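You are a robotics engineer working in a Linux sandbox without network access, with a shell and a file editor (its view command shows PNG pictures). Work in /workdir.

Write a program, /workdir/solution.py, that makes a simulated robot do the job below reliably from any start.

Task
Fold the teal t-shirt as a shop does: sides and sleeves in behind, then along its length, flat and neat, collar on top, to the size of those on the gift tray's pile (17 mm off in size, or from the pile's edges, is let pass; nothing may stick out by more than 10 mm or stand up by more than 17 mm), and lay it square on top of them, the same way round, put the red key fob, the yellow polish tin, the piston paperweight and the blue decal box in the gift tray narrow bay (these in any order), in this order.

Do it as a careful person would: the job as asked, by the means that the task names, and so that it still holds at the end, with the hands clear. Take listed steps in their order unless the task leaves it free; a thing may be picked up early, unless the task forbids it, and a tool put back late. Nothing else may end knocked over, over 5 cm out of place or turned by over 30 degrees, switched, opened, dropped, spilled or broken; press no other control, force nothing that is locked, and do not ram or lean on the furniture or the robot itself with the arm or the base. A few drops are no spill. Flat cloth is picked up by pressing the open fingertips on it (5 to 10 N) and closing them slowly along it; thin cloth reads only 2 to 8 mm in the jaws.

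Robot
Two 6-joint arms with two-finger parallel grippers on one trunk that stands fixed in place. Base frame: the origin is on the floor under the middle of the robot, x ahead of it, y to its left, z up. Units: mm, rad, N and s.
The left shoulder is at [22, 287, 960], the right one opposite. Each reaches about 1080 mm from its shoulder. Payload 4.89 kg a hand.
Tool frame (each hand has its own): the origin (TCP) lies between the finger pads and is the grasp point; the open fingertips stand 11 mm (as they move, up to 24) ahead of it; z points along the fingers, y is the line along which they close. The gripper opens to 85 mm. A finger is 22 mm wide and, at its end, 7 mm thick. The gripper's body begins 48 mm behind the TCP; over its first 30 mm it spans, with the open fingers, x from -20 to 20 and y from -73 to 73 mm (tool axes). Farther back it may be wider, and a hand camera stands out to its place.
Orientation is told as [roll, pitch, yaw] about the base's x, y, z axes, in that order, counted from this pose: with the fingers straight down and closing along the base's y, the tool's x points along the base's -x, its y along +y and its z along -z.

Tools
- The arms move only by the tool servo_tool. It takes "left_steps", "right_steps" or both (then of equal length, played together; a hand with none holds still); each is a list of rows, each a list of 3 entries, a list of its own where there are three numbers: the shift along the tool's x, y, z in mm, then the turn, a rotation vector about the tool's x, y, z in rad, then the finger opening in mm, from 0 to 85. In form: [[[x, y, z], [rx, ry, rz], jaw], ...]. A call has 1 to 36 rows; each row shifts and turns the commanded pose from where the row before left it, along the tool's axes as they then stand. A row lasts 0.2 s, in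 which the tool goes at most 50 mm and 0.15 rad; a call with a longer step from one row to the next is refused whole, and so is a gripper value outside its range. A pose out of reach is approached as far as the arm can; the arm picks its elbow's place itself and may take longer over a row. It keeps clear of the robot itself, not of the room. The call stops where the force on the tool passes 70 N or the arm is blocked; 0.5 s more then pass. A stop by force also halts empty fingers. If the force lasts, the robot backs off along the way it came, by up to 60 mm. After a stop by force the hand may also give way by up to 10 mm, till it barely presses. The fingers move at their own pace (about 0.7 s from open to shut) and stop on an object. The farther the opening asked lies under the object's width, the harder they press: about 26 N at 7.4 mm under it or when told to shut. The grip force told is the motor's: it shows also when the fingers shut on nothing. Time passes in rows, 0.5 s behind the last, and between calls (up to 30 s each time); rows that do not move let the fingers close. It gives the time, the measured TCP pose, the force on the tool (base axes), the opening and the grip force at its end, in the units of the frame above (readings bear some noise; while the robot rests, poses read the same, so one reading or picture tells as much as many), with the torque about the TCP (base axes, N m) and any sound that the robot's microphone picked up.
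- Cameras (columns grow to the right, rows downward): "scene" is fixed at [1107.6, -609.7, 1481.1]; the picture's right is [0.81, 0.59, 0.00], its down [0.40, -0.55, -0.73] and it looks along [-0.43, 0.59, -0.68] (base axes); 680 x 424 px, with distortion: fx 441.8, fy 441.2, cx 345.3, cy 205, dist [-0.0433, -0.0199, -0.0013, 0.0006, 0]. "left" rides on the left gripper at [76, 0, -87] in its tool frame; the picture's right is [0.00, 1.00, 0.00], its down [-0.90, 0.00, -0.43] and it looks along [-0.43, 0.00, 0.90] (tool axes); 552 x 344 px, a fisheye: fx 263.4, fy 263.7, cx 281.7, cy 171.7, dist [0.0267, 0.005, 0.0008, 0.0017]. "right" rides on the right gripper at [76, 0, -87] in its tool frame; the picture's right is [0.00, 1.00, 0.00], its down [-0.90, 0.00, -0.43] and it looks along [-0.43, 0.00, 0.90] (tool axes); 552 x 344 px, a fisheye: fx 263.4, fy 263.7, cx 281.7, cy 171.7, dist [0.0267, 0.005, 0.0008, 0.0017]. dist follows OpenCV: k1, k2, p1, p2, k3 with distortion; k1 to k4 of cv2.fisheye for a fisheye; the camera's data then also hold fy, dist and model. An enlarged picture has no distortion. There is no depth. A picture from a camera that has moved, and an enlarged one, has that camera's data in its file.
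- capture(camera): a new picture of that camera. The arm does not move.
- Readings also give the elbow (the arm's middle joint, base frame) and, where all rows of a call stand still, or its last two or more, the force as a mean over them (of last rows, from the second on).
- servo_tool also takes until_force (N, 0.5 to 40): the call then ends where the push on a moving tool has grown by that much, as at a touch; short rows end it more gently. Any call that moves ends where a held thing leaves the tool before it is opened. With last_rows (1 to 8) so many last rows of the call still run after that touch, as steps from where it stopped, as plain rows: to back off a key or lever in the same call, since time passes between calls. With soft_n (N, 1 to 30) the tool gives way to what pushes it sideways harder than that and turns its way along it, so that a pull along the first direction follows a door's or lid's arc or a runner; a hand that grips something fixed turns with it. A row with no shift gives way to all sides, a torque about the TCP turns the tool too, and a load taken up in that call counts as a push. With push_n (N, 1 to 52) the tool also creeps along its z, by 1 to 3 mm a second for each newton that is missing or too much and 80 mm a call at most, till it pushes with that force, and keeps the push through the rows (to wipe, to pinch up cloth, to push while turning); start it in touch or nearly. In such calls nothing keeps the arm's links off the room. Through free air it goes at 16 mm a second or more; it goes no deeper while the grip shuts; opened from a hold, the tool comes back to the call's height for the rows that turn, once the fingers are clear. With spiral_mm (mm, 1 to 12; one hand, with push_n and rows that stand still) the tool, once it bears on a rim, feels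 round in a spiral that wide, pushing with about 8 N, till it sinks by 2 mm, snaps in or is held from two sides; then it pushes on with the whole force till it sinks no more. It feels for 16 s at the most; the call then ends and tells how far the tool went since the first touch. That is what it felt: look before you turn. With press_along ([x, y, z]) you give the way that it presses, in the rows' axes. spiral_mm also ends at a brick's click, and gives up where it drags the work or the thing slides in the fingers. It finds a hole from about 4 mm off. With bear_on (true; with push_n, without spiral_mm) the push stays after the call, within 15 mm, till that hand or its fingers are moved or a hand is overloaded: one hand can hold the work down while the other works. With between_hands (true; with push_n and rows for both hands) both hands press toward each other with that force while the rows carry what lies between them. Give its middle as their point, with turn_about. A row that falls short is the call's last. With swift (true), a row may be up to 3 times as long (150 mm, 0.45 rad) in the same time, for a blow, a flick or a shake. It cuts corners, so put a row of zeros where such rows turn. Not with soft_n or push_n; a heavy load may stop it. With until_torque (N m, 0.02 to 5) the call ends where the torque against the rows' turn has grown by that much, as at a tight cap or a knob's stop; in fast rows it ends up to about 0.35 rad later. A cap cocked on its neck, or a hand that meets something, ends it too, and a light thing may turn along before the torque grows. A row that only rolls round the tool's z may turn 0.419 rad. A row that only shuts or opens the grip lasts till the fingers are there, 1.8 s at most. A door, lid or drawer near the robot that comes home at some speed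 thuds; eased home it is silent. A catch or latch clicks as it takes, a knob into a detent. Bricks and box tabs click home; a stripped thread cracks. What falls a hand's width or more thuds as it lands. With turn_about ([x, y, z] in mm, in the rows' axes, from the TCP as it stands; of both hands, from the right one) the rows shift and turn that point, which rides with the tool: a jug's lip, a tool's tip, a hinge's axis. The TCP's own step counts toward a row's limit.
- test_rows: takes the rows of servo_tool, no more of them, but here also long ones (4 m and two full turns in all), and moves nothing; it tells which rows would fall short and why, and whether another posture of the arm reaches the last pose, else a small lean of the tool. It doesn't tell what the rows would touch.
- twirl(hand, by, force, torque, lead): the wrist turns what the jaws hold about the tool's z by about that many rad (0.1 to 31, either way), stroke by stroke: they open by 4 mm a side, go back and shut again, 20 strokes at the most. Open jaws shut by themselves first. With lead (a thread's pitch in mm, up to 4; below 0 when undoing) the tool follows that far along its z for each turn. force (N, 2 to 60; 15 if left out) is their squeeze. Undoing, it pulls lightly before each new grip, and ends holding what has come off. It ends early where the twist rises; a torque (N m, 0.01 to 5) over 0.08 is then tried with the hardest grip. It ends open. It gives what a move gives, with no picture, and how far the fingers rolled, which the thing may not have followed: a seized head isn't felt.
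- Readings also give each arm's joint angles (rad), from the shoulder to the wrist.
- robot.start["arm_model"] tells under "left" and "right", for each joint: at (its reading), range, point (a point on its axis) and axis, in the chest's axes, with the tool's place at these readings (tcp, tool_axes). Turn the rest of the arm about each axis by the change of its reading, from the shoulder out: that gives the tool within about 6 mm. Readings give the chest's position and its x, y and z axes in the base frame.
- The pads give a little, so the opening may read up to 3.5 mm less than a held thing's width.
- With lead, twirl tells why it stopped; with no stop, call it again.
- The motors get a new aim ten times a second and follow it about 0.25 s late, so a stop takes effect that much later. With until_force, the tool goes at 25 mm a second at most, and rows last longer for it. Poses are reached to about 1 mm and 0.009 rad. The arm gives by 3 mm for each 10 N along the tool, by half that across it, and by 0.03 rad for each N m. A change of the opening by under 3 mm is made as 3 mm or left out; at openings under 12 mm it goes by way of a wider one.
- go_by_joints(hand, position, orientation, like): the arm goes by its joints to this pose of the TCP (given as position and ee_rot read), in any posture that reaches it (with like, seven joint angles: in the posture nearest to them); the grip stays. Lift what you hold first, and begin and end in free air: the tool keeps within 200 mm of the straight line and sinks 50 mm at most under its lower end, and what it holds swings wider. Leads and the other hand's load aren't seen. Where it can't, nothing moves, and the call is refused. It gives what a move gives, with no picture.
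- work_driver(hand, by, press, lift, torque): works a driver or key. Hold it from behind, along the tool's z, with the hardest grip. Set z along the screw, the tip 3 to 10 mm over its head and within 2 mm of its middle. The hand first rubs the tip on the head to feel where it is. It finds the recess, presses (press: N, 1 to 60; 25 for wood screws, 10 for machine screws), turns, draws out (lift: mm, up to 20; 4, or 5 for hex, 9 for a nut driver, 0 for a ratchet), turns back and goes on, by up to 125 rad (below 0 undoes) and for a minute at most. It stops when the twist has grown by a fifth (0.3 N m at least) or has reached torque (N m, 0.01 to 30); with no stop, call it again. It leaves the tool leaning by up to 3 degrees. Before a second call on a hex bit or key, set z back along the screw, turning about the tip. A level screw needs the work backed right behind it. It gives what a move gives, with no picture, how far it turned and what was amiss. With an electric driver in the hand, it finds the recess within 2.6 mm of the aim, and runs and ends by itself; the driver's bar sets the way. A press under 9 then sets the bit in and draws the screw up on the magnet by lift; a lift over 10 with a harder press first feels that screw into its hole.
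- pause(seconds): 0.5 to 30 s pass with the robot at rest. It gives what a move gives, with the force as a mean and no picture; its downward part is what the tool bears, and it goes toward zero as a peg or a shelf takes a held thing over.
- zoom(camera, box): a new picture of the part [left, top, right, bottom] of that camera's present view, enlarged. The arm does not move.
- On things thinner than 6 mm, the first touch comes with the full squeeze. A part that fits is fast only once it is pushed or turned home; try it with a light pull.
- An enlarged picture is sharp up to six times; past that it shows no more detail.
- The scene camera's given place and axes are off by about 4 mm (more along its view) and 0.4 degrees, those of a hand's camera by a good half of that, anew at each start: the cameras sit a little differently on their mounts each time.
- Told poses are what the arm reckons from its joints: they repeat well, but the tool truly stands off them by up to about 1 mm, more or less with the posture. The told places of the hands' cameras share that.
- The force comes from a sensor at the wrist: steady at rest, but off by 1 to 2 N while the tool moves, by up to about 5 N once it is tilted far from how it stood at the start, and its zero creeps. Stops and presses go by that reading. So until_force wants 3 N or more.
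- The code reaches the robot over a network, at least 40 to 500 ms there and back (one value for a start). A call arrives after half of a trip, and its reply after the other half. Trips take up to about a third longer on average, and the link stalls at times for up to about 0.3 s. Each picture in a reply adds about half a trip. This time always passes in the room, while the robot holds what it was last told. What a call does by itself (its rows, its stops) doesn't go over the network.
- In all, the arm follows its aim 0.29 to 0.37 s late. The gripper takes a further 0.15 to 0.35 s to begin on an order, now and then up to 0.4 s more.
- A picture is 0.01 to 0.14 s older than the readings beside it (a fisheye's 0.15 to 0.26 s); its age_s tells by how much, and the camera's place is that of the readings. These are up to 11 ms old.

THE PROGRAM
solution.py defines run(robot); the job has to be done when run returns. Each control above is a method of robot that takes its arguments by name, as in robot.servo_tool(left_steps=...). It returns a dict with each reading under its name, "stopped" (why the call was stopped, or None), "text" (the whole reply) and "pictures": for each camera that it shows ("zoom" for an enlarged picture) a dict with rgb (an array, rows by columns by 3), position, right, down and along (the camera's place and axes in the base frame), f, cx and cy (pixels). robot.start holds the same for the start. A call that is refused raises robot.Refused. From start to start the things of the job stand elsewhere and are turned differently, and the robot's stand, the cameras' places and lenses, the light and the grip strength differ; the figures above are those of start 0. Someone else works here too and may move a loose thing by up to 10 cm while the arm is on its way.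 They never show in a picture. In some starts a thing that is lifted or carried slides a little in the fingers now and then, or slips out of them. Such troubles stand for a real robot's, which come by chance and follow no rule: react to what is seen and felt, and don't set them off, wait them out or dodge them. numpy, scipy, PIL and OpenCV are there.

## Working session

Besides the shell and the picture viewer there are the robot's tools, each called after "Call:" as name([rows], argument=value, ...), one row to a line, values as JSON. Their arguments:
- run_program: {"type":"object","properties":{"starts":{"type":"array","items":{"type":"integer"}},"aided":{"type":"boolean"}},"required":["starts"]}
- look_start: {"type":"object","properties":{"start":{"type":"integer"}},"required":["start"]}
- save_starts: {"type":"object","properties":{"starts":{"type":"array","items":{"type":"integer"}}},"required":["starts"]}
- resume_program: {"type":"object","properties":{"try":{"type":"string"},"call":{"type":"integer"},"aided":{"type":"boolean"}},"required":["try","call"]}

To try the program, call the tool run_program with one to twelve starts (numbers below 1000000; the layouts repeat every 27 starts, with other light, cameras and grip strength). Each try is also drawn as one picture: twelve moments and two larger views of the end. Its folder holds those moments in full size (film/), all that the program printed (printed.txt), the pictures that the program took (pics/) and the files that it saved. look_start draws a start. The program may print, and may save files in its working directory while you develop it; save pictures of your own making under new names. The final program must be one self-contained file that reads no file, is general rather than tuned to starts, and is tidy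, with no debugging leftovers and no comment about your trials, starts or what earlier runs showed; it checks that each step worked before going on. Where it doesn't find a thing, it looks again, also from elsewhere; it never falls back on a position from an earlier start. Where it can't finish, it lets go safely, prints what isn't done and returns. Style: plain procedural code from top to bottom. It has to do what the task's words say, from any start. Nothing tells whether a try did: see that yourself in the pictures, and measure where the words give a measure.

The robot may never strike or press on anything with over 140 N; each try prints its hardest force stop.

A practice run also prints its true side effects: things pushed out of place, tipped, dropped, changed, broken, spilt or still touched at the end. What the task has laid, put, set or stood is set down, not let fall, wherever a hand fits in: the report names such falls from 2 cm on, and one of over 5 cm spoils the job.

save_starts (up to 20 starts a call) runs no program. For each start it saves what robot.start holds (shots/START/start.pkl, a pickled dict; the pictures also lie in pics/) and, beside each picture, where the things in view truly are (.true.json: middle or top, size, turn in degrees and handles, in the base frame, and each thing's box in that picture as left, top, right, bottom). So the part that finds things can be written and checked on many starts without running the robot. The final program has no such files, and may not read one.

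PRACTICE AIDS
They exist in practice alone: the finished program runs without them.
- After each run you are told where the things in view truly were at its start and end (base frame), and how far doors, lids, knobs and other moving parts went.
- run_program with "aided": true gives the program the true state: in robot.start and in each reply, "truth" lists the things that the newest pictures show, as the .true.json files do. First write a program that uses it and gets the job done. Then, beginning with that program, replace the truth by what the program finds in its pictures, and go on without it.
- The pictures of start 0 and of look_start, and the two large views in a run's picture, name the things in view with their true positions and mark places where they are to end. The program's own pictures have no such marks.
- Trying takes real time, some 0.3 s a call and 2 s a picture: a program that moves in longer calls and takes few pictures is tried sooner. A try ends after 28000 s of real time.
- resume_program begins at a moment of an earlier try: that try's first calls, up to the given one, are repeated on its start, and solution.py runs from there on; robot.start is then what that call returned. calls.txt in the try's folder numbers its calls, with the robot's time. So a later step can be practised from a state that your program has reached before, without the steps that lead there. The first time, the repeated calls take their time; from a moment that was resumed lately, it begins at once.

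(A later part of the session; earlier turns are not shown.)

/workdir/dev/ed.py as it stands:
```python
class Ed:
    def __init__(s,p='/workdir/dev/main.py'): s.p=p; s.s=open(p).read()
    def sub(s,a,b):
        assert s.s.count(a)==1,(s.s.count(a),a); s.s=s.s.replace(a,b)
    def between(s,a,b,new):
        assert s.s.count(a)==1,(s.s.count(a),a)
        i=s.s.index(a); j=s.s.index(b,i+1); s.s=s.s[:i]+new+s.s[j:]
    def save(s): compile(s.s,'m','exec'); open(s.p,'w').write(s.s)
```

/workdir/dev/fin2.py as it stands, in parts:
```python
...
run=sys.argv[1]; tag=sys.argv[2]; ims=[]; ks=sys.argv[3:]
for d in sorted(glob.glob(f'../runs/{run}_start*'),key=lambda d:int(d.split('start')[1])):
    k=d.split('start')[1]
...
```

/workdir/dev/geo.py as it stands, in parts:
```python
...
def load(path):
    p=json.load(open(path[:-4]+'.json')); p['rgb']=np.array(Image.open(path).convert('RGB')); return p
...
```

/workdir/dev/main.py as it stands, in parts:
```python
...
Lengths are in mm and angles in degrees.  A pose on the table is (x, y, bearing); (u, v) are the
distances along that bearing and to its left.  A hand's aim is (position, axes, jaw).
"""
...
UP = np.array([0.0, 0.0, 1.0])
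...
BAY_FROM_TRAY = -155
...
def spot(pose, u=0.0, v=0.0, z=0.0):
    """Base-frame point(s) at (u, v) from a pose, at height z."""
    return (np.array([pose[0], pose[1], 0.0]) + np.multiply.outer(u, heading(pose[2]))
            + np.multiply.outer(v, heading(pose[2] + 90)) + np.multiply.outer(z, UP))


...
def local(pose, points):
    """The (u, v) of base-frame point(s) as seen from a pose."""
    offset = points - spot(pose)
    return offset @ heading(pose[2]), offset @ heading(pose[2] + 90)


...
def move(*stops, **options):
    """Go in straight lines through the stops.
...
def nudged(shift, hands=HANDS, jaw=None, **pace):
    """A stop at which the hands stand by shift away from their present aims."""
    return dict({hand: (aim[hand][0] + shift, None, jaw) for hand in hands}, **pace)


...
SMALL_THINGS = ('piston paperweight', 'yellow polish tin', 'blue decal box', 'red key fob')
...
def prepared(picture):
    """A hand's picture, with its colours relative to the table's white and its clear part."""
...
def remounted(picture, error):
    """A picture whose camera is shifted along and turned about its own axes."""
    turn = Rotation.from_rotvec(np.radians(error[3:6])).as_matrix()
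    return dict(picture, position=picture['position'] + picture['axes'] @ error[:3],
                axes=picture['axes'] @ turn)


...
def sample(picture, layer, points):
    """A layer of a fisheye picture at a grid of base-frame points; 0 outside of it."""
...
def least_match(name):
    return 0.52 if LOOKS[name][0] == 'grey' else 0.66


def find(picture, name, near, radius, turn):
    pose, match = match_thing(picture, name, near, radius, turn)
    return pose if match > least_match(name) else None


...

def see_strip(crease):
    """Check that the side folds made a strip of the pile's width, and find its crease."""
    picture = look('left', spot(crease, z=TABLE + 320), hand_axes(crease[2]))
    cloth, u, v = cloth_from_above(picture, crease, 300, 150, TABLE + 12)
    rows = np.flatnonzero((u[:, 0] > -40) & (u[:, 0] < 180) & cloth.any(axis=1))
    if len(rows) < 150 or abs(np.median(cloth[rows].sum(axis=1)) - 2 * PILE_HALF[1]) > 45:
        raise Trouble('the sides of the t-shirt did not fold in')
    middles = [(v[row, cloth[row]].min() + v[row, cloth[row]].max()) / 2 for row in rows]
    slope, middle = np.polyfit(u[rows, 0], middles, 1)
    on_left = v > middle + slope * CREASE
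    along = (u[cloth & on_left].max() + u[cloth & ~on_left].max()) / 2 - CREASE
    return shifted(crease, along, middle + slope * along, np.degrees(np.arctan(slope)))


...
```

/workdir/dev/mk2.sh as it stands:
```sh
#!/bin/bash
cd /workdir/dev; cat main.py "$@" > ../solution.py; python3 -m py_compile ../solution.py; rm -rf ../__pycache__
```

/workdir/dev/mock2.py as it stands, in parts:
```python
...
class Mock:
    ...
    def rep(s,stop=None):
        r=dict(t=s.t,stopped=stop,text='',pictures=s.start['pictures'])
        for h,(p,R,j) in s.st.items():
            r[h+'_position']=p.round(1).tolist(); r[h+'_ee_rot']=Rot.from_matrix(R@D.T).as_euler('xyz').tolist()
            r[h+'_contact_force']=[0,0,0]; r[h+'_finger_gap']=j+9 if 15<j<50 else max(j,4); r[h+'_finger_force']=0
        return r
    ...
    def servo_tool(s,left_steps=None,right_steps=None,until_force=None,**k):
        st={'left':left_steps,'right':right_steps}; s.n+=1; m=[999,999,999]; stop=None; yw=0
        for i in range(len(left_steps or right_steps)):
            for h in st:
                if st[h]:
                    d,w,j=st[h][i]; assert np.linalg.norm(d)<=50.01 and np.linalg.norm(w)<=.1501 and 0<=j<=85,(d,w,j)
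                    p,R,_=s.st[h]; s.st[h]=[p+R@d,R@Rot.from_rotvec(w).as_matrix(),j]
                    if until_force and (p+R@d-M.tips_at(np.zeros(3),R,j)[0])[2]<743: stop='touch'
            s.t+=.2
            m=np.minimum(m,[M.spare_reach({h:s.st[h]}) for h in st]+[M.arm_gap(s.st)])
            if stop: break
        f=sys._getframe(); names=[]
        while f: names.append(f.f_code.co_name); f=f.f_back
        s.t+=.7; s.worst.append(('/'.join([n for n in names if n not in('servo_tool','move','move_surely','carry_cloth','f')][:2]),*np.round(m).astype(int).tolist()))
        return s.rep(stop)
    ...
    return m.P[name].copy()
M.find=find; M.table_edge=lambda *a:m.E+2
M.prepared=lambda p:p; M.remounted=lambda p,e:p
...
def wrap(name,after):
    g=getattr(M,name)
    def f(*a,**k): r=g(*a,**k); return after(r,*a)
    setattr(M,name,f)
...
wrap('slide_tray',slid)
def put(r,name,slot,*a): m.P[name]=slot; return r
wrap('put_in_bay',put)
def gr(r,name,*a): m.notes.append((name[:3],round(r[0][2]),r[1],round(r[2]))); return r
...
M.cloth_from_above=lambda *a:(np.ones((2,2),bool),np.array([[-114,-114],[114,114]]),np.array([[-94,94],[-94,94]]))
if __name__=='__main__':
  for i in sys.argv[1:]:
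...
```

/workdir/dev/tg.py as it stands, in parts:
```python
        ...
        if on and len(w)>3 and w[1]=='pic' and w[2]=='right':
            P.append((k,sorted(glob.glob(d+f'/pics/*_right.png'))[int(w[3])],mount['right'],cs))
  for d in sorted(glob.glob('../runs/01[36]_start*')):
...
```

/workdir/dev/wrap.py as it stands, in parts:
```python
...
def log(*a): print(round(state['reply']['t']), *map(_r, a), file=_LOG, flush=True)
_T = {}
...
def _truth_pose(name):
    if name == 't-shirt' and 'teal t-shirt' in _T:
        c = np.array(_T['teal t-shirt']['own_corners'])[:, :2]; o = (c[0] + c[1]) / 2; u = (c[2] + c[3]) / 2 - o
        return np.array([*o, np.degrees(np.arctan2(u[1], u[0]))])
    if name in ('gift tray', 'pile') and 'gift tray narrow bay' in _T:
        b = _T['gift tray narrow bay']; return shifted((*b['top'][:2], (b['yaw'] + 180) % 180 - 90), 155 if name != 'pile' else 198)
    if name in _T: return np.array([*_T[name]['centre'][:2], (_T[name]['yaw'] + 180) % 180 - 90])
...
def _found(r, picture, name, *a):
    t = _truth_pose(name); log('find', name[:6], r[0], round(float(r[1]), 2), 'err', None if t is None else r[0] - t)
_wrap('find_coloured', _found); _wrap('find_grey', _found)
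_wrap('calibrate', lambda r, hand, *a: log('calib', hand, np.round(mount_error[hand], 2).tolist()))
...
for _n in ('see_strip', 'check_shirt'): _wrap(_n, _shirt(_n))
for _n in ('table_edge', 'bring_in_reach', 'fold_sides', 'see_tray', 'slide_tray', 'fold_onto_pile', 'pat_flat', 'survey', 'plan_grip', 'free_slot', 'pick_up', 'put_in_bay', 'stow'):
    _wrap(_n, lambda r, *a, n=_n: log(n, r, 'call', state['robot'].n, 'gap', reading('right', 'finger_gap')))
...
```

View /workdir/dev/o.png

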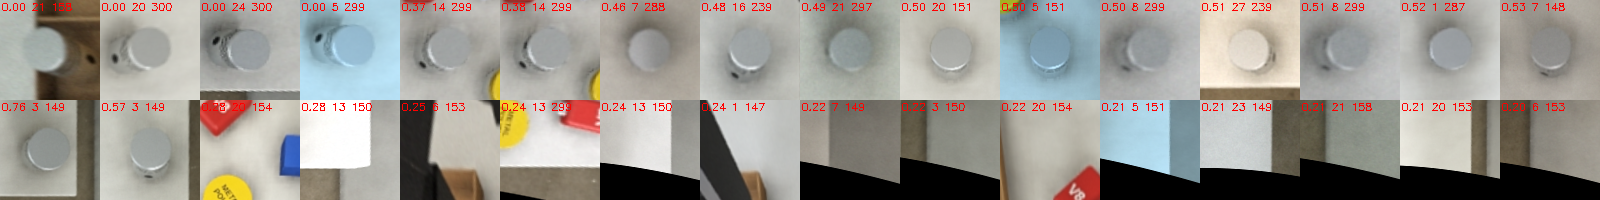

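```bash
cd /workdir/dev; sed -i "s/return 0.52 if LOOKS/return 0.35 if LOOKS/" main.py
python3 - <<'EOF'
from ed import Ed
e=Ed('/workdir/dev/wrap.py')
e.sub("'plan_grip', 'free_slot', 'pick_up', 'put_in_bay', 'stow'","'plan_grip', 'pick_up', 'carry_and_lower'")
e.sub("    t = _truth_pose(name); log(","    t = _truth_pose(name)\n    if r[1] > least_match(name) - .12 and (name not in SMALL_THINGS or t is None or np.linalg.norm((r[0] - t)[:2]) > 6.5) or name not in SMALL_THINGS: log(")
e.save()
e=Ed('/workdir/dev/mock2.py')
e.sub("M.find=find;","M.find=find; M.match_thing=lambda *a:(find(*a),1);")
e.between("def put(r,name","def see_strip",'''def gr(r,name,*a): m.notes.append((name[:3],round(r['grip'][2]),round(r['slot'][2]),round(M.local(m.P['gift tray'],M.spot(r['slot']))[1]),r['tilt'],round(r['room']),round(r['width']))); m.P[name]=r['slot']; return r
wrap('plan_grip',gr)
''')
e.sub("r[h+'_finger_gap']=j+9 if 15<j<50 else max(j,4); r[h+'_finger_force']=0","r[h+'_finger_gap']=34 if j==11 else max(j,4); r[h+'_finger_force']=20*(j==11)")
e.sub("[2]<743: stop","[2]<(749 if j==11 else 743): stop")
e.save()
EOF
python3 mock2.py 0 2 3 6 8 13 17 20 23 | sed -E "s/\('slide.*'edge', [0-9]+\), \('pis/('pis/"
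cat > inj.py <<'EOF'

_k = int(os.getcwd().split('start')[-1])
def do_shirt(shirt, tray, edge): return tray
def see_shirt(*a): return (0, 0, 0), None
def table_edge(*a): return 0
_cal = calibrate
def calibrate(hand, *a):
    if hand == 'right': _cal(hand, *a)
_done = set(); _stow = stow; _cl = carry_and_lower; _cur = {}
def stow(name, things, tray):
    _cur.update(name=name, tray=tray); _stow(name, things, tray)
def carry_and_lower(way, floor):
    name = _cur['name']; i = SMALL_THINGS.index(name)
    if name in _done: return _cl(way, floor)
    _done.add(name)
    off = (-30, -18, -8, 8, 18, 45)[(_k + 2 * i + _k // 6) % 6]
    p, axes = way[-1]['right']
    move(*way[:-1], {'right': (spot(_cur['tray'], BAY_FROM_TRAY, -138 + off, p[2]), axes), 'step': 30})
    move(nudged(0, ['right'], jaw=80)); move(nudged(0, ['right'], jaw=11) if 0 else nudged(UP * 30, ['right']))
    log('DROPPED', name, off); return 0
_sv = survey
def survey(tray):
    r = _sv(tray); log('  truth', {n[:3]: (*_T[n]['centre'], _T[n]['tilt']) for n in SMALL_THINGS if n in _T}); return r
EOF
./mk2.sh wrap.py inj.py
```

```text
0 t 225 calls 85 [] [('pis', 6, -6, 104, 0, 12, 42), ('yel', 2, -6, 34, 0, 12, 53), ('blu', 73, -6, -27, 0, 12, 34), ('red', 26, 84, -90, 0, 12, 34)]
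2 t 223 calls 85 [] [('pis', -4, -3, 104, 0, 12, 42), ('yel', -4, -3, 34, 0, 12, 53), ('blu', -51, -3, -27, 0, 12, 34), ('red', -85, -93, -90, 0, 12, 34)]
3 t 227 calls 85 [] [('pis', 4, -3, 104, 0, 12, 42), ('yel', 0, -3, 34, 0, 12, 53), ('blu', -36, -3, -27, 0, 12, 34), ('red', 37, 87, -90, 0, 12, 34)]
6 t 220 calls 84 [] [('pis', 0, 0, 104, 12, 12, 42), ('yel', 5, 0, 34, 0, 12, 53), ('blu', -13, 0, -27, 0, 12, 34), ('red', 9, 90, -90, 0, 12, 34)]
8 t 207 calls 76 [] [('pis', -3, 0, 104, 0, 12, 42), ('yel', 7, 0, 34, 0, 12, 53), ('blu', -77, 0, -27, 0, 12, 34), ('red', -88, -90, -90, 0, 12, 34)]
13 t 226 calls 85 [] [('pis', 1, -7, 104, 0, 12, 42), ('yel', 1, -7, 34, 0, 12, 53), ('blu', 20, -7, -27, 0, 12, 34), ('red', 77, 83, -90, 0, 12, 34)]
17 t 223 calls 85 [] [('pis', -4, 0, 104, 0, 12, 42), ('yel', 1, 0, 34, 0, 12, 53), ('blu', 28, 0, -27, 0, 12, 34), ('red', -74, -90, -90, 0, 12, 34)]
20 t 227 calls 85 [] [('pis', 2, 6, 104, 0, 12, 42), ('yel', 6, 6, 34, 0, 12, 53), ('blu', 87, 6, -27, 0, 12, 34), ('red', -48, -84, -90, 0, 12, 34)]
23 t 205 calls 76 [] [('pis', -1, -3, 104, 0, 12, 42), ('yel', 3, -3, 34, 0, 12, 53), ('blu', -64, -3, -27, 0, 12, 34), ('red', -5, -93, -90, 0, 12, 34)]
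```

Call:
run_program(starts=[2,4,6,9,11,13,19,22], aided=true)

```text
start 2: the program ran to its end; ended at 414 s after 234 calls; force stops 0; side effects: gt tray was pushed out of place; picture: runs/018_start2/film.png
truly, at the start (base frame, mm): teal t-shirt middle [887.0, 431.0, 742.0], its own corners (two of the hem, then the upper outer ends) [[693.0, 640.0, 742.0], [627.0, 313.0, 742.0], [950.0, 161.0, 743.0], [1049.0, 655.0, 743.0]], the middle of its top edge [1086.0, 391.0, 742.0], 100% lying open; red key fob middle [734.0, -309.0, 748.0], turned 5.0 degrees; gift tray narrow bay top [743.0, -96.0, 744.0], turned -93.0 degrees; yellow polish tin middle [648.0, -306.0, 751.0], turned -4.0 degrees; piston paperweight middle [725.0, -394.0, 759.0], turned -79.0 degrees; blue decal box middle [879.0, -382.0, 750.0], turned 39.0 degrees
truly, at the end (base frame, mm): teal t-shirt middle [887.0, 431.0, 742.0], its own corners (two of the hem, then the upper outer ends) [[693.0, 640.0, 742.0], [627.0, 313.0, 742.0], [950.0, 161.0, 743.0], [1049.0, 655.0, 743.0]], the middle of its top edge [1086.0, 391.0, 742.0], 100% lying open; red key fob middle [773.0, 14.0, 752.0], turned -12.0 degrees; gift tray narrow bay top [768.0, -6.0, 744.0], turned -102.0 degrees; yellow polish tin middle [785.0, 80.0, 755.0], turned -104.0 degrees; piston paperweight middle [779.0, -171.0, 761.0], turned 168.0 degrees; blue decal box middle [758.0, -54.0, 754.0], turned 78.0 degrees
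Not done: piston paperweight (not to be found, or not to be got into the bay).

start 4: the program ran to its end; ended at 723 s after 369 calls; force stops 0; side effects: gt tray was pushed out of place; picture: runs/018_start4/film.png
truly, at the start (base frame, mm): teal t-shirt middle [897.0, 429.0, 742.0], its own corners (two of the hem, then the upper outer ends) [[693.0, 628.0, 742.0], [643.0, 299.0, 742.0], [973.0, 163.0, 743.0], [1048.0, 662.0, 743.0]], the middle of its top edge [1098.0, 399.0, 742.0], 100% lying open; red key fob middle [860.0, -280.0, 748.0], turned -109.0 degrees; gift tray narrow bay top [764.0, -30.0, 744.0], turned -95.0 degrees; yellow polish tin middle [672.0, -263.0, 751.0], turned -3.0 degrees; piston paperweight middle [712.0, -329.0, 759.0], turned 176.0 degrees; blue decal box middle [698.0, -420.0, 750.0], turned -72.0 degrees
truly, at the end (base frame, mm): teal t-shirt middle [899.0, 433.0, 743.0], its own corners (two of the hem, then the upper outer ends) [[692.0, 628.0, 742.0], [650.0, 296.0, 742.0], [1000.0, 216.0, 764.0], [1048.0, 662.0, 742.0]], the middle of its top edge [1098.0, 400.0, 742.0], 100% lying open; red key fob middle [807.0, 144.0, 752.0], turned 164.0 degrees; gift tray narrow bay top [802.0, 152.0, 744.0], turned -118.0 degrees; yellow polish tin middle [853.0, 251.0, 755.0], turned 141.0 degrees; piston paperweight middle [851.0, 196.0, 765.0], turned 64.0 degrees; blue decal box middle [821.0, 206.0, 761.0], turned -72.0 degrees
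Not done: yellow polish tin (not to be found, or not to be got into the bay).

start 6: the program ran to its end; ended at 172 s after 90 calls; force stops 0; side effects: gt tray was pushed out of place; blue decal box was let fall 3 cm into its place; picture: runs/018_start6/film.png
truly, at the start (base frame, mm): teal t-shirt middle [877.0, 521.0, 742.0], its own corners (two of the hem, then the upper outer ends) [[643.0, 685.0, 742.0], [646.0, 352.0, 742.0], [993.0, 269.0, 743.0], [989.0, 774.0, 743.0]], the middle of its top edge [1079.0, 522.0, 742.0], 100% lying open; red key fob middle [926.0, -183.0, 748.0], turned 99.0 degrees; gift tray narrow bay top [763.0, 61.0, 744.0], turned -90.0 degrees; yellow polish tin middle [649.0, -153.0, 751.0], turned 140.0 degrees; piston paperweight middle [735.0, -177.0, 759.0], turned -135.0 degrees; blue decal box middle [853.0, -312.0, 750.0], turned -103.0 degrees; gift tray middle [918.0, 60.0, 751.0], turned -90.0 degrees; folded teal t-shirt middle [961.0, 61.0, 754.0], turned -91.0 degrees
truly, at the end (base frame, mm): teal t-shirt middle [877.0, 521.0, 742.0], its own corners (two of the hem, then the upper outer ends) [[643.0, 685.0, 742.0], [646.0, 352.0, 742.0], [994.0, 274.0, 753.0], [989.0, 774.0, 743.0]], the middle of its top edge [1079.0, 522.0, 742.0], 100% lying open; red key fob middle [926.0, -183.0, 748.0], turned 99.0 degrees; gift tray narrow bay top [790.0, 165.0, 744.0], turned -100.0 degrees; yellow polish tin middle [806.0, 253.0, 755.0], turned 45.0 degrees; piston paperweight middle [771.0, 7.0, 761.0], turned 170.0 degrees; blue decal box middle [764.0, -34.0, 750.0], turned -94.0 degrees
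Not done: piston paperweight, blue decal box, red key fob (a hand fell short of its aim).

start 9: the program ran to its end; ended at 527 s after 267 calls; force stops 0; side effects: none; picture: runs/018_start9/film.png
truly, at the start (base frame, mm): teal t-shirt middle [912.0, 345.0, 742.0], its own corners (two of the hem, then the upper outer ends) [[656.0, 469.0, 742.0], [713.0, 141.0, 742.0], [1068.0, 116.0, 743.0], [982.0, 613.0, 743.0]], the middle of its top edge [1112.0, 379.0, 742.0], 100% lying open; red key fob middle [946.0, -296.0, 748.0], turned -136.0 degrees; gift tray narrow bay top [752.0, -77.0, 744.0], turned -90.0 degrees; yellow polish tin middle [723.0, -345.0, 751.0], turned -106.0 degrees; piston paperweight middle [705.0, -466.0, 759.0], turned -82.0 degrees; blue decal box middle [780.0, -472.0, 750.0], turned -128.0 degrees
truly, at the end (base frame, mm): teal t-shirt middle [912.0, 345.0, 742.0], its own corners (two of the hem, then the upper outer ends) [[656.0, 469.0, 742.0], [713.0, 141.0, 742.0], [1068.0, 116.0, 743.0], [982.0, 613.0, 743.0]], the middle of its top edge [1112.0, 379.0, 742.0], 100% lying open; red key fob middle [759.0, -209.0, 748.0], turned 158.0 degrees; gift tray narrow bay top [800.0, -29.0, 744.0], turned -103.0 degrees; yellow polish tin middle [842.0, 73.0, 755.0], turned -110.0 degrees; piston paperweight middle [794.0, 43.0, 765.0], turned 77.0 degrees; blue decal box middle [811.0, -11.0, 761.0], turned -59.0 degrees
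Not done: piston paperweight, yellow polish tin, blue decal box, red key fob (stopped in row 1 (right hand): the held thing left the tool; the commanded pose is now the measured one).

start 11: the program ran to its end; ended at 238 s after 113 calls; force stops 0; side effects: gt tray was pushed out of place; picture: runs/018_start11/film.png
truly, at the start (base frame, mm): teal t-shirt middle [846.0, 434.0, 742.0], its own corners (two of the hem, then the upper outer ends) [[624.0, 614.0, 742.0], [605.0, 282.0, 742.0], [945.0, 176.0, 743.0], [974.0, 680.0, 743.0]], the middle of its top edge [1048.0, 423.0, 742.0], 100% lying open; red key fob middle [814.0, -247.0, 748.0], turned -65.0 degrees; gift tray narrow bay top [752.0, -48.0, 744.0], turned -86.0 degrees; yellow polish tin middle [639.0, -191.0, 751.0], turned 49.0 degrees; piston paperweight middle [724.0, -314.0, 759.0], turned -168.0 degrees; blue decal box middle [916.0, -260.0, 750.0], turned -133.0 degrees; gift tray middle [907.0, -37.0, 751.0], turned -86.0 degrees
truly, at the end (base frame, mm): teal t-shirt middle [853.0, 461.0, 745.0], its own corners (two of the hem, then the upper outer ends) [[623.0, 615.0, 742.0], [669.0, 290.0, 742.0], [973.0, 294.0, 758.0], [971.0, 690.0, 742.0]], the middle of its top edge [1051.0, 438.0, 742.0], 85% lying open; red key fob middle [814.0, -248.0, 748.0], turned -65.0 degrees; gift tray narrow bay top [779.0, 238.0, 744.0], turned -114.0 degrees; yellow polish tin middle [718.0, 78.0, 751.0], turned 71.0 degrees; piston paperweight middle [819.0, 330.0, 763.0], turned -117.0 degrees; blue decal box middle [764.0, -225.0, 750.0], turned 101.0 degrees
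Not done: yellow polish tin, blue decal box, red key fob (the gift tray is not to be found).

start 13: the program ran to its end; ended at 199 s after 90 calls; force stops 0; side effects: none; picture: runs/018_start13/film.png
truly, at the start (base frame, mm): teal t-shirt middle [884.0, 294.0, 742.0], its own corners (two of the hem, then the upper outer ends) [[680.0, 493.0, 742.0], [630.0, 164.0, 742.0], [960.0, 27.0, 743.0], [1035.0, 526.0, 743.0]], the middle of its top edge [1085.0, 264.0, 742.0], 100% lying open; red key fob middle [654.0, -385.0, 748.0], turned -13.0 degrees; gift tray narrow bay top [769.0, -139.0, 744.0], turned -97.0 degrees; yellow polish tin middle [645.0, -287.0, 751.0], turned 166.0 degrees; piston paperweight middle [677.0, -513.0, 759.0], turned 1.0 degrees; blue decal box middle [920.0, -424.0, 750.0], turned -70.0 degrees; gift tray middle [923.0, -158.0, 751.0], turned -97.0 degrees; folded teal t-shirt middle [966.0, -163.0, 754.0], turned -98.0 degrees
truly, at the end (base frame, mm): teal t-shirt middle [884.0, 294.0, 742.0], its own corners (two of the hem, then the upper outer ends) [[680.0, 493.0, 742.0], [630.0, 164.0, 742.0], [960.0, 27.0, 743.0], [1035.0, 526.0, 743.0]], the middle of its top edge [1085.0, 264.0, 742.0], 100% lying open; red key fob middle [765.0, -170.0, 752.0], turned -7.0 degrees; gift tray narrow bay top [769.0, -139.0, 744.0], turned -97.0 degrees; yellow polish tin middle [757.0, -234.0, 755.0], turned 164.0 degrees; piston paperweight middle [782.0, -37.0, 763.0], turned 1.0 degrees; blue decal box middle [771.0, -108.0, 754.0], turned -7.0 degrees

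start 19: the program ran to its end; ended at 423 s after 240 calls; force stops 0; side effects: gt wax on the floor; gt wax was dropped, not set down; picture: runs/018_start19/film.png
truly, at the start (base frame, mm): teal t-shirt middle [876.0, 393.0, 742.0], its own corners (two of the hem, then the upper outer ends) [[653.0, 573.0, 742.0], [635.0, 240.0, 742.0], [975.0, 135.0, 743.0], [1004.0, 639.0, 743.0]], the middle of its top edge [1078.0, 382.0, 742.0], 100% lying open; red key fob middle [943.0, -343.0, 748.0], turned -95.0 degrees; gift tray narrow bay top [670.0, -82.0, 744.0], turned -90.0 degrees; yellow polish tin middle [709.0, -299.0, 751.0], turned 123.0 degrees; piston paperweight middle [649.0, -410.0, 759.0], turned -141.0 degrees; blue decal box middle [846.0, -392.0, 750.0], turned 134.0 degrees; gift tray middle [826.0, -82.0, 751.0], turned -90.0 degrees; folded teal t-shirt middle [868.0, -81.0, 754.0], turned -91.0 degrees
truly, at the end (base frame, mm): teal t-shirt middle [876.0, 393.0, 742.0], its own corners (two of the hem, then the upper outer ends) [[653.0, 573.0, 742.0], [635.0, 240.0, 742.0], [975.0, 135.0, 743.0], [1004.0, 639.0, 743.0]], the middle of its top edge [1078.0, 382.0, 742.0], 100% lying open; red key fob middle [650.0, -52.0, 752.0], turned 175.0 degrees; gift tray narrow bay top [648.0, -37.0, 744.0], turned -96.0 degrees; yellow polish tin middle [-540.0, -884.0, 11.0], turned -5.0 degrees; piston paperweight middle [637.0, 80.0, 765.0], turned 86.0 degrees; blue decal box middle [663.0, 34.0, 761.0], turned 126.0 degrees
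Not done: piston paperweight, yellow polish tin (not to be found, or not to be got into the bay).

start 22: the program ran to its end; ended at 327 s after 181 calls; force stops 0; side effects: blue decal box was let fall 3 cm into its place; picture: runs/018_start22/film.png
truly, at the start (base frame, mm): teal t-shirt middle [880.0, 408.0, 742.0], its own corners (two of the hem, then the upper outer ends) [[646.0, 571.0, 742.0], [651.0, 238.0, 742.0], [999.0, 158.0, 742.0], [991.0, 662.0, 743.0]], the middle of its top edge [1083.0, 411.0, 742.0], 100% lying open; red key fob middle [769.0, -286.0, 748.0], turned -58.0 degrees; gift tray narrow bay top [742.0, -48.0, 744.0], turned -97.0 degrees; yellow polish tin middle [675.0, -294.0, 751.0], turned 142.0 degrees; piston paperweight middle [670.0, -377.0, 759.0], turned 24.0 degrees; blue decal box middle [834.0, -358.0, 750.0], turned 99.0 degrees
truly, at the end (base frame, mm): teal t-shirt middle [880.0, 408.0, 742.0], its own corners (two of the hem, then the upper outer ends) [[646.0, 571.0, 742.0], [651.0, 238.0, 742.0], [999.0, 158.0, 742.0], [991.0, 662.0, 743.0]], the middle of its top edge [1083.0, 411.0, 742.0], 100% lying open; red key fob middle [745.0, -27.0, 752.0], turned -7.0 degrees; gift tray narrow bay top [743.0, -46.0, 744.0], turned -97.0 degrees; yellow polish tin middle [758.0, 44.0, 755.0], turned -136.0 degrees; piston paperweight middle [777.0, -226.0, 761.0], turned 127.0 degrees; blue decal box middle [730.0, -139.0, 754.0], turned 87.0 degrees
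Not done: piston paperweight (not to be found, or not to be got into the bay).
```

```bash
cd /workdir/runs; cat > ../dev/sm.py <<'EOF'
import sys,re
run=sys.argv[1]; n=int(sys.argv[2])
for k in sys.argv[3:]:
    print('==',k); out=[]
    for l in open(f'/workdir/runs/{run}_start{k}/log.txt'):
        w=l.split()
        if len(w)<2: continue
        if w[1]=='truth': out.append('\n'+w[0]+' '+re.sub(r"\.0|[' (){}]","",l[l.index('{'):].strip()))
        elif w[1]=='plan_grip':
            p=eval(l[l.index('{'):l.index('}')+1]); out.append('PLAN %s w%d room%d tips%d'%([round(x) for x in p['grip']],p['width'],p['room'],p['tips']))
        elif w[1]=='feel': out.append('feel%s %d'%(w[3][0],float(w[6].strip('],'))))
        elif w[1] in('pick_up','carry_and_lower'): out.append(w[1][:4]+' '+w[2]+' g'+w[-1])
        elif w[1]=='DROPPED': out.append('DROP '+w[-1])
        elif w[1]=='STOP': out.append('STOP '+l[l.index(':')+1:][:25])
    print(*' '.join(out).split('\n')[:n+1],sep='\n')
EOF
python3 ../dev/sm.py 018 7 2 4 6 9 11 19 22
```

```text
== 2

22 pis:[725,-394,759,0],yel:[648,-306,751,0],blu:[879,-382,750,0],red:[734,-309,748,0] PLAN [725, -395, 0] w41 room12 tips19 feelF 780 pick True g41.6 DROP -8 
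54 pis:[730,-287,761,90],yel:[648,-306,751,0],blu:[879,-382,750,0],red:[735,-357,748,0] PLAN [648, -306, 0] w52 room12 tips5 feelF 764 pick True g52.9 DROP 18 
88 pis:[761,-291,761,90],yel:[737,-213,765,26],blu:[879,-382,750,0],red:[735,-357,748,0] PLAN [880, -383, -51] w34 room12 tips5 feelF 766 pick True g33.6 DROP -30 
123 pis:[764,-230,761,90],yel:[737,-181,764,23],blu:[734,-266,750,0],red:[735,-357,748,0] PLAN [739, -181, 76] w52 room6 tips5 feelT 774 pick True g53.1 feelT 778 carr 9.09 g53.1 
159 pis:[764,-230,761,90],yel:[758,22,755,0],blu:[734,-266,750,0],red:[735,-357,748,0] PLAN [735, -266, -11] w34 room12 tips5 feelT 796 pick False g56.4 
188 pis:[764,-230,761,90],yel:[758,22,755,0],blu:[734,-266,750,0],red:[735,-357,748,0] PLAN [734, -266, -11] w34 room12 tips5 feelT 797 pick False g55.9 
217 pis:[764,-230,761,90],yel:[758,22,755,0],blu:[734,-266,750,0],red:[735,-357,748,0] PLAN [734, -266, -10] w34 room12 tips5 feelT 795 pick False g55.9 
== 4

22 pis:[712,-329,759,0],yel:[672,-263,751,0],blu:[698,-420,750,0],red:[860,-280,748,0] PLAN [712, -329, 0] w41 room12 tips19 feelF 780 pick True g42.2 DROP 18 
41 pis:[755,-144,771,30],yel:[672,-263,751,0],blu:[698,-420,750,0],red:[860,-280,748,0] PLAN [672, -263, 0] w52 room12 tips5 feelF 765 pick True g52.9 DROP -30 
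62 pis:[755,-144,771,30],yel:[749,-199,751,0],blu:[698,-420,750,0],red:[860,-280,748,0] PLAN [750, -198, 75] w52 room12 tips5 feelF 766 pick True g52.9 feelT 770 carr 0.59 g52.9 
99 pis:[758,-116,765,90],yel:[773,60,755,0],blu:[698,-420,750,0],red:[860,-280,748,0] PLAN [698, -420, 17] w34 room12 tips5 feelF 768 pick True g33.3 DROP -8 
135 pis:[758,-116,765,90],yel:[773,60,755,0],blu:[752,-193,757,90],red:[860,-280,748,0] PLAN [752, -188, 86] w56 room12 tips5 feelF 762 pick True g54.8 feelT 798 carr 29.25 g54.8 feelT 763 carr -1.75 g54.8 
178 pis:[791,-25,765,90],yel:[776,62,755,0],blu:[751,-193,757,90],red:[860,-280,748,0] PLAN [754, -188, 87] w56 room12 tips5 feelF 764 pick True g54.8 feelT 770 carr 1.75 g54.8 
214 pis:[794,-16,765,90],yel:[777,63,755,0],blu:[764,-8,761,90],red:[860,-280,748,0] PLAN [856, -280, -19] w34 room12 tips5 feelF 768 pick True g34.0 DROP 18 
== 6

22 pis:[735,-177,759,0],yel:[649,-153,751,0],blu:[853,-312,750,0],red:[926,-183,748,0] PLAN [735, -176, 0] w41 room12 tips19 feelF 782 pick True g41.6 DROP -18 
56 pis:[767,-137,761,90],yel:[649,-153,751,0],blu:[853,-312,750,0],red:[926,-183,748,0] PLAN [650, -153, 0] w52 room12 tips5 feelF 766 pick True g52.7 DROP 8 
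92 pis:[767,-137,761,90],yel:[766,-61,766,30],blu:[853,-312,750,0],red:[926,-183,748,0] PLAN [770, -62, 90] w52 room1 tips24 feelF 783 pick True g52.5 feelT 784 carr -4.31 g52.5 
129 pis:[767,-137,761,90],yel:[764,152,755,0],blu:[853,-312,750,0],red:[926,-183,748,0] PLAN [853, -312, -13] w34 room12 tips5 feelF 768 pick True g33.2 DROP 45
== 9

22 pis:[705,-466,759,0],yel:[723,-345,751,0],blu:[780,-472,750,0],red:[946,-296,748,0] PLAN [704, -464, 0] w41 room12 tips19 feelF 781 pick True g41.6 DROP 18 
42 pis:[755,-191,771,29],yel:[723,-345,751,0],blu:[780,-472,750,0],red:[946,-296,748,0] PLAN [724, -343, 0] w52 room12 tips5 feelF 764 pick True g52.5 DROP -30 
63 pis:[755,-188,771,27],yel:[751,-255,751,0],blu:[780,-472,750,0],red:[946,-296,748,0] PLAN [753, -253, -60] w52 room12 tips5 feelF 763 pick False g74.9 
80 pis:[755,-188,771,27],yel:[759,-328,751,0],blu:[780,-472,750,0],red:[946,-296,748,0] PLAN [760, -326, 0] w52 room12 tips5 feelF 762 pick True g52.0 feelT 767 carr -2.61 g52.0 
116 pis:[755,-156,765,90],yel:[752,16,755,0],blu:[780,-472,750,0],red:[946,-296,748,0] PLAN [781, -471, -39] w34 room12 tips5 feelF 767 pick True g33.6 DROP -8 
153 pis:[755,-156,765,90],yel:[752,16,755,0],blu:[756,-243,757,90],red:[946,-296,748,0] PLAN [761, -237, -85] w56 room12 tips5 feelF 762 pick True g55.2 feelT 800 carr 31.45 g55.2 feelT 763 carr -1.85 g55.2 
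196 pis:[727,-70,765,90],yel:[752,17,755,0],blu:[761,-242,757,90],red:[946,-296,748,0] PLAN [763, -246, -85] w56 room12 tips5 feelF 763 pick True g54.7 feelT 768 carr -0.15 g54.7 
== 11

23 pis:[724,-314,759,0],yel:[639,-191,751,0],blu:[916,-260,750,0],red:[814,-247,748,0] PLAN [723, -314, 0] w41 room12 tips19 feelF 780 pick True g41.5 DROP -30 
45 pis:[766,-216,759,0],yel:[639,-191,751,0],blu:[916,-260,750,0],red:[814,-247,748,0] PLAN [765, -214, -75] w41 room12 tips19 feelF 780 pick True g42.0 feelT 784 carr -1.2 g42.0 
69 pis:[746,55,763,0],yel:[639,-191,751,0],blu:[916,-260,750,0],red:[814,-247,748,0] PLAN [638, -192, 0] w52 room12 tips5 feelF 764 pick True g52.8 DROP -8 
92 pis:[746,55,763,0],yel:[763,-201,765,43],blu:[916,-260,750,0],red:[814,-247,748,0] PLAN [763, -199, 0] w52 room-24 tips24 feelF 784 pick True g32.9 feelT 799 carr 11.19 g22.1 feelT 795 carr 11.09 g22.1 
133 pis:[746,56,763,0],yel:[761,-199,766,88],blu:[916,-260,750,0],red:[814,-247,748,0] PLAN [915, -260, -43] w34 room12 tips5 feelF 767 pick True g33.1 DROP 18 
158 pis:[757,106,763,0],yel:[758,-147,765,43],blu:[765,-225,750,180],red:[814,-248,748,0] PLAN [759, -146, 0] w52 room-23 tips24 feelF 783 pick True g34.0 feelT 803 carr 14.49 g22.1 feelT 799 carr 14.79 g22.1 
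199 pis:[760,121,763,0],yel:[766,-144,766,87],blu:[765,-225,750,180],red:[814,-248,748,0] PLAN [764, -225, -79] w56 room7 tips5 feelF 763 pick True g54.8 feelT 785 carr 16.45 g54.8 feelT 763 carr -1.45 g54.8
== 19

20 pis:[649,-410,759,0],yel:[709,-299,751,0],blu:[846,-392,750,0],red:[943,-343,748,0] PLAN [648, -410, 0] w41 room12 tips19 feelF 781 pick True g42.0 DROP 18 
52 pis:[671,-167,765,90],yel:[709,-299,751,0],blu:[846,-392,750,0],red:[943,-343,748,0] PLAN [709, -300, 0] w52 room12 tips5 feelF 764 pick True g52.1 DROP -30 
85 pis:[671,-167,765,90],yel:[-540,-884,11,180],blu:[846,-392,750,0],red:[943,-343,748,0] PLAN [846, -394, 44] w34 room12 tips5 feelF 768 pick True g33.2 DROP -8 
121 pis:[671,-167,765,90],yel:[-540,-884,11,180],blu:[673,-247,757,90],red:[943,-343,748,0] PLAN [674, -252, -90] w56 room12 tips5 feelF 764 pick True g54.9 feelT 769 carr 0.25 g54.9 
157 pis:[633,-2,765,90],yel:[-540,-884,11,180],blu:[664,5,761,90],red:[943,-343,748,0] PLAN [940, -344, -6] w34 room12 tips5 feelF 768 pick True g33.9 DROP 18 
194 pis:[633,-2,765,90],yel:[-540,-884,11,180],blu:[664,5,761,90],red:[650,-187,764,22] PLAN [652, -189, 90] w34 room12 tips24 feelF 786 pick True g33.9 feelT 822 carr 31.52 g33.9 feelT 793 carr 6.02 g33.9 
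234 pis:[635,64,765,90],yel:[-540,-884,11,180],blu:[663,20,761,90],red:[650,-175,765,24] PLAN [652, -177, 88] w34 room-23 tips24 feelF 785 pick True g33.9 feelT 822 carr 31.02 g33.9 feelT 791 carr 4.62 g33.9 
== 22

21 pis:[670,-377,759,0],yel:[675,-294,751,0],blu:[834,-358,750,0],red:[769,-286,748,0] PLAN [672, -375, 0] w41 room12 tips19 feelF 780 pick True g41.6 DROP -18 
54 pis:[714,-239,761,90],yel:[675,-294,751,0],blu:[834,-358,750,0],red:[769,-286,748,0] PLAN [677, -294, 0] w52 room12 tips5 feelF 764 pick True g52.4 DROP 8 
89 pis:[759,-242,761,90],yel:[726,-167,766,29],blu:[834,-358,750,0],red:[771,-289,748,0] PLAN [730, -167, -90] w52 room-6 tips24 feelF 783 pick True g52.8 feelT 783 carr -5.41 g52.8 
125 pis:[759,-242,761,90],yel:[757,43,755,0],blu:[834,-358,750,0],red:[771,-289,748,0] PLAN [836, -357, 9] w34 room12 tips5 feelF 768 pick True g33.7 DROP 45 
162 pis:[777,-228,761,90],yel:[758,44,755,0],blu:[730,-139,754,0],red:[771,-289,748,0] PLAN [769, -290, 30] w34 room12 tips5 feelF 768 pick True g34.1 DROP -18 
199 pis:[777,-228,761,90],yel:[758,44,755,0],blu:[730,-139,754,0],red:[723,-202,763,27] PLAN [728, -202, 76] w34 room3 tips24 feelT 800 pick False g44.0 
228 pis:[777,-228,761,90],yel:[758,44,755,0],blu:[730,-139,754,0],red:[722,-203,763,26] PLAN [728, -204, 74] w34 room6 tips24 feelF 786 pick True g34.1 feelT 791 carr 0.02 g34.1 
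```

```bash
cd /workdir/dev; cat > odd.py <<'EOF'
import glob,sys,pickle
from geo import load
from main import *
def cases(run='018'):
    C=[]
    for d in sorted(glob.glob(f'../runs/{run}_start*')):
        R=sorted(glob.glob(d+'/pics/*_right.png')); pics=[]
        for l in open(d+'/log.txt'):
            w=l.split()
            if len(w)>3 and w[1]=='calib': mount=np.array(eval(l[l.index('['):])); pics=[]
            if len(w)>3 and w[1]=='pic' and w[2]=='right' and int(w[3])<len(R): pics.append(R[int(w[3])])
            if len(w)>3 and w[1]=='survey': tray=eval(l[l.index('[[')+1:l.index(']')+1])
            if len(w)>3 and w[1]=='truth': C.append((d[8:],w[0],pics,mount,tray,eval(l[l.index('{'):]))); pics=[]
    return C
if __name__=='__main__':
    ims=[]; seen=set()
    for d,t,pics,mount,tray,T in cases():
        for n in ('pis','yel','blu'):
            c=T[n]; key=(d,n,round(c[0]/25),round(c[1]/25),round(c[3]/20))
            if not 15<c[3]<165 or key in seen or c[2]<700 or int(t)>260 or (n!='pis' and c[3]<35): continue
            seen.add(key)
            p=min((remounted(prepared(load(f)),mount) for f in pics[:2]),key=lambda p:np.linalg.norm(p['position'][:2]-c[:2]))
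            u,v=np.meshgrid(np.arange(-60,60,.75),np.arange(-60,60,.75),indexing='ij'); im=np.ascontiguousarray(sample(p,p['rgb'],spot((*c[:2],0),u,v,765))[::-1,::-1])
            cv2.putText(im,'%s %s %d'%(d[9:],t,c[3]),(1,10),0,.4,(255,0,0)); ims.append(im)
    ims=ims[:30]
    while len(ims)%10: ims.append(ims[0]*0)
    cv2.imwrite('o.png',np.vstack([np.hstack(ims[i:i+10]) for i in range(0,len(ims),10)])[...,::-1])
EOF
python3 odd.py; cd ../runs; for d in 017_start*; do awk '/pick_up [0-9]/{h=$3} /feel right True/&&h{z=$7; sub(/\]/,"",z); printf "%.0f ", z-744-h; h=0}' $d/log.txt; echo -n "| "; done
```

```text
-1 1 -1 0 | -1 0 1 0 | 0 2 0 2 | -2 0 -0 -1 | -1 34 0 13 | -1 1 -0 1 | 1 -0 1 -0 | -1 1 -0 2 | -0 1 2 -0 | -1 0 0 -0 | -1 0 0 0 | -2 19 -0 1 | 
```

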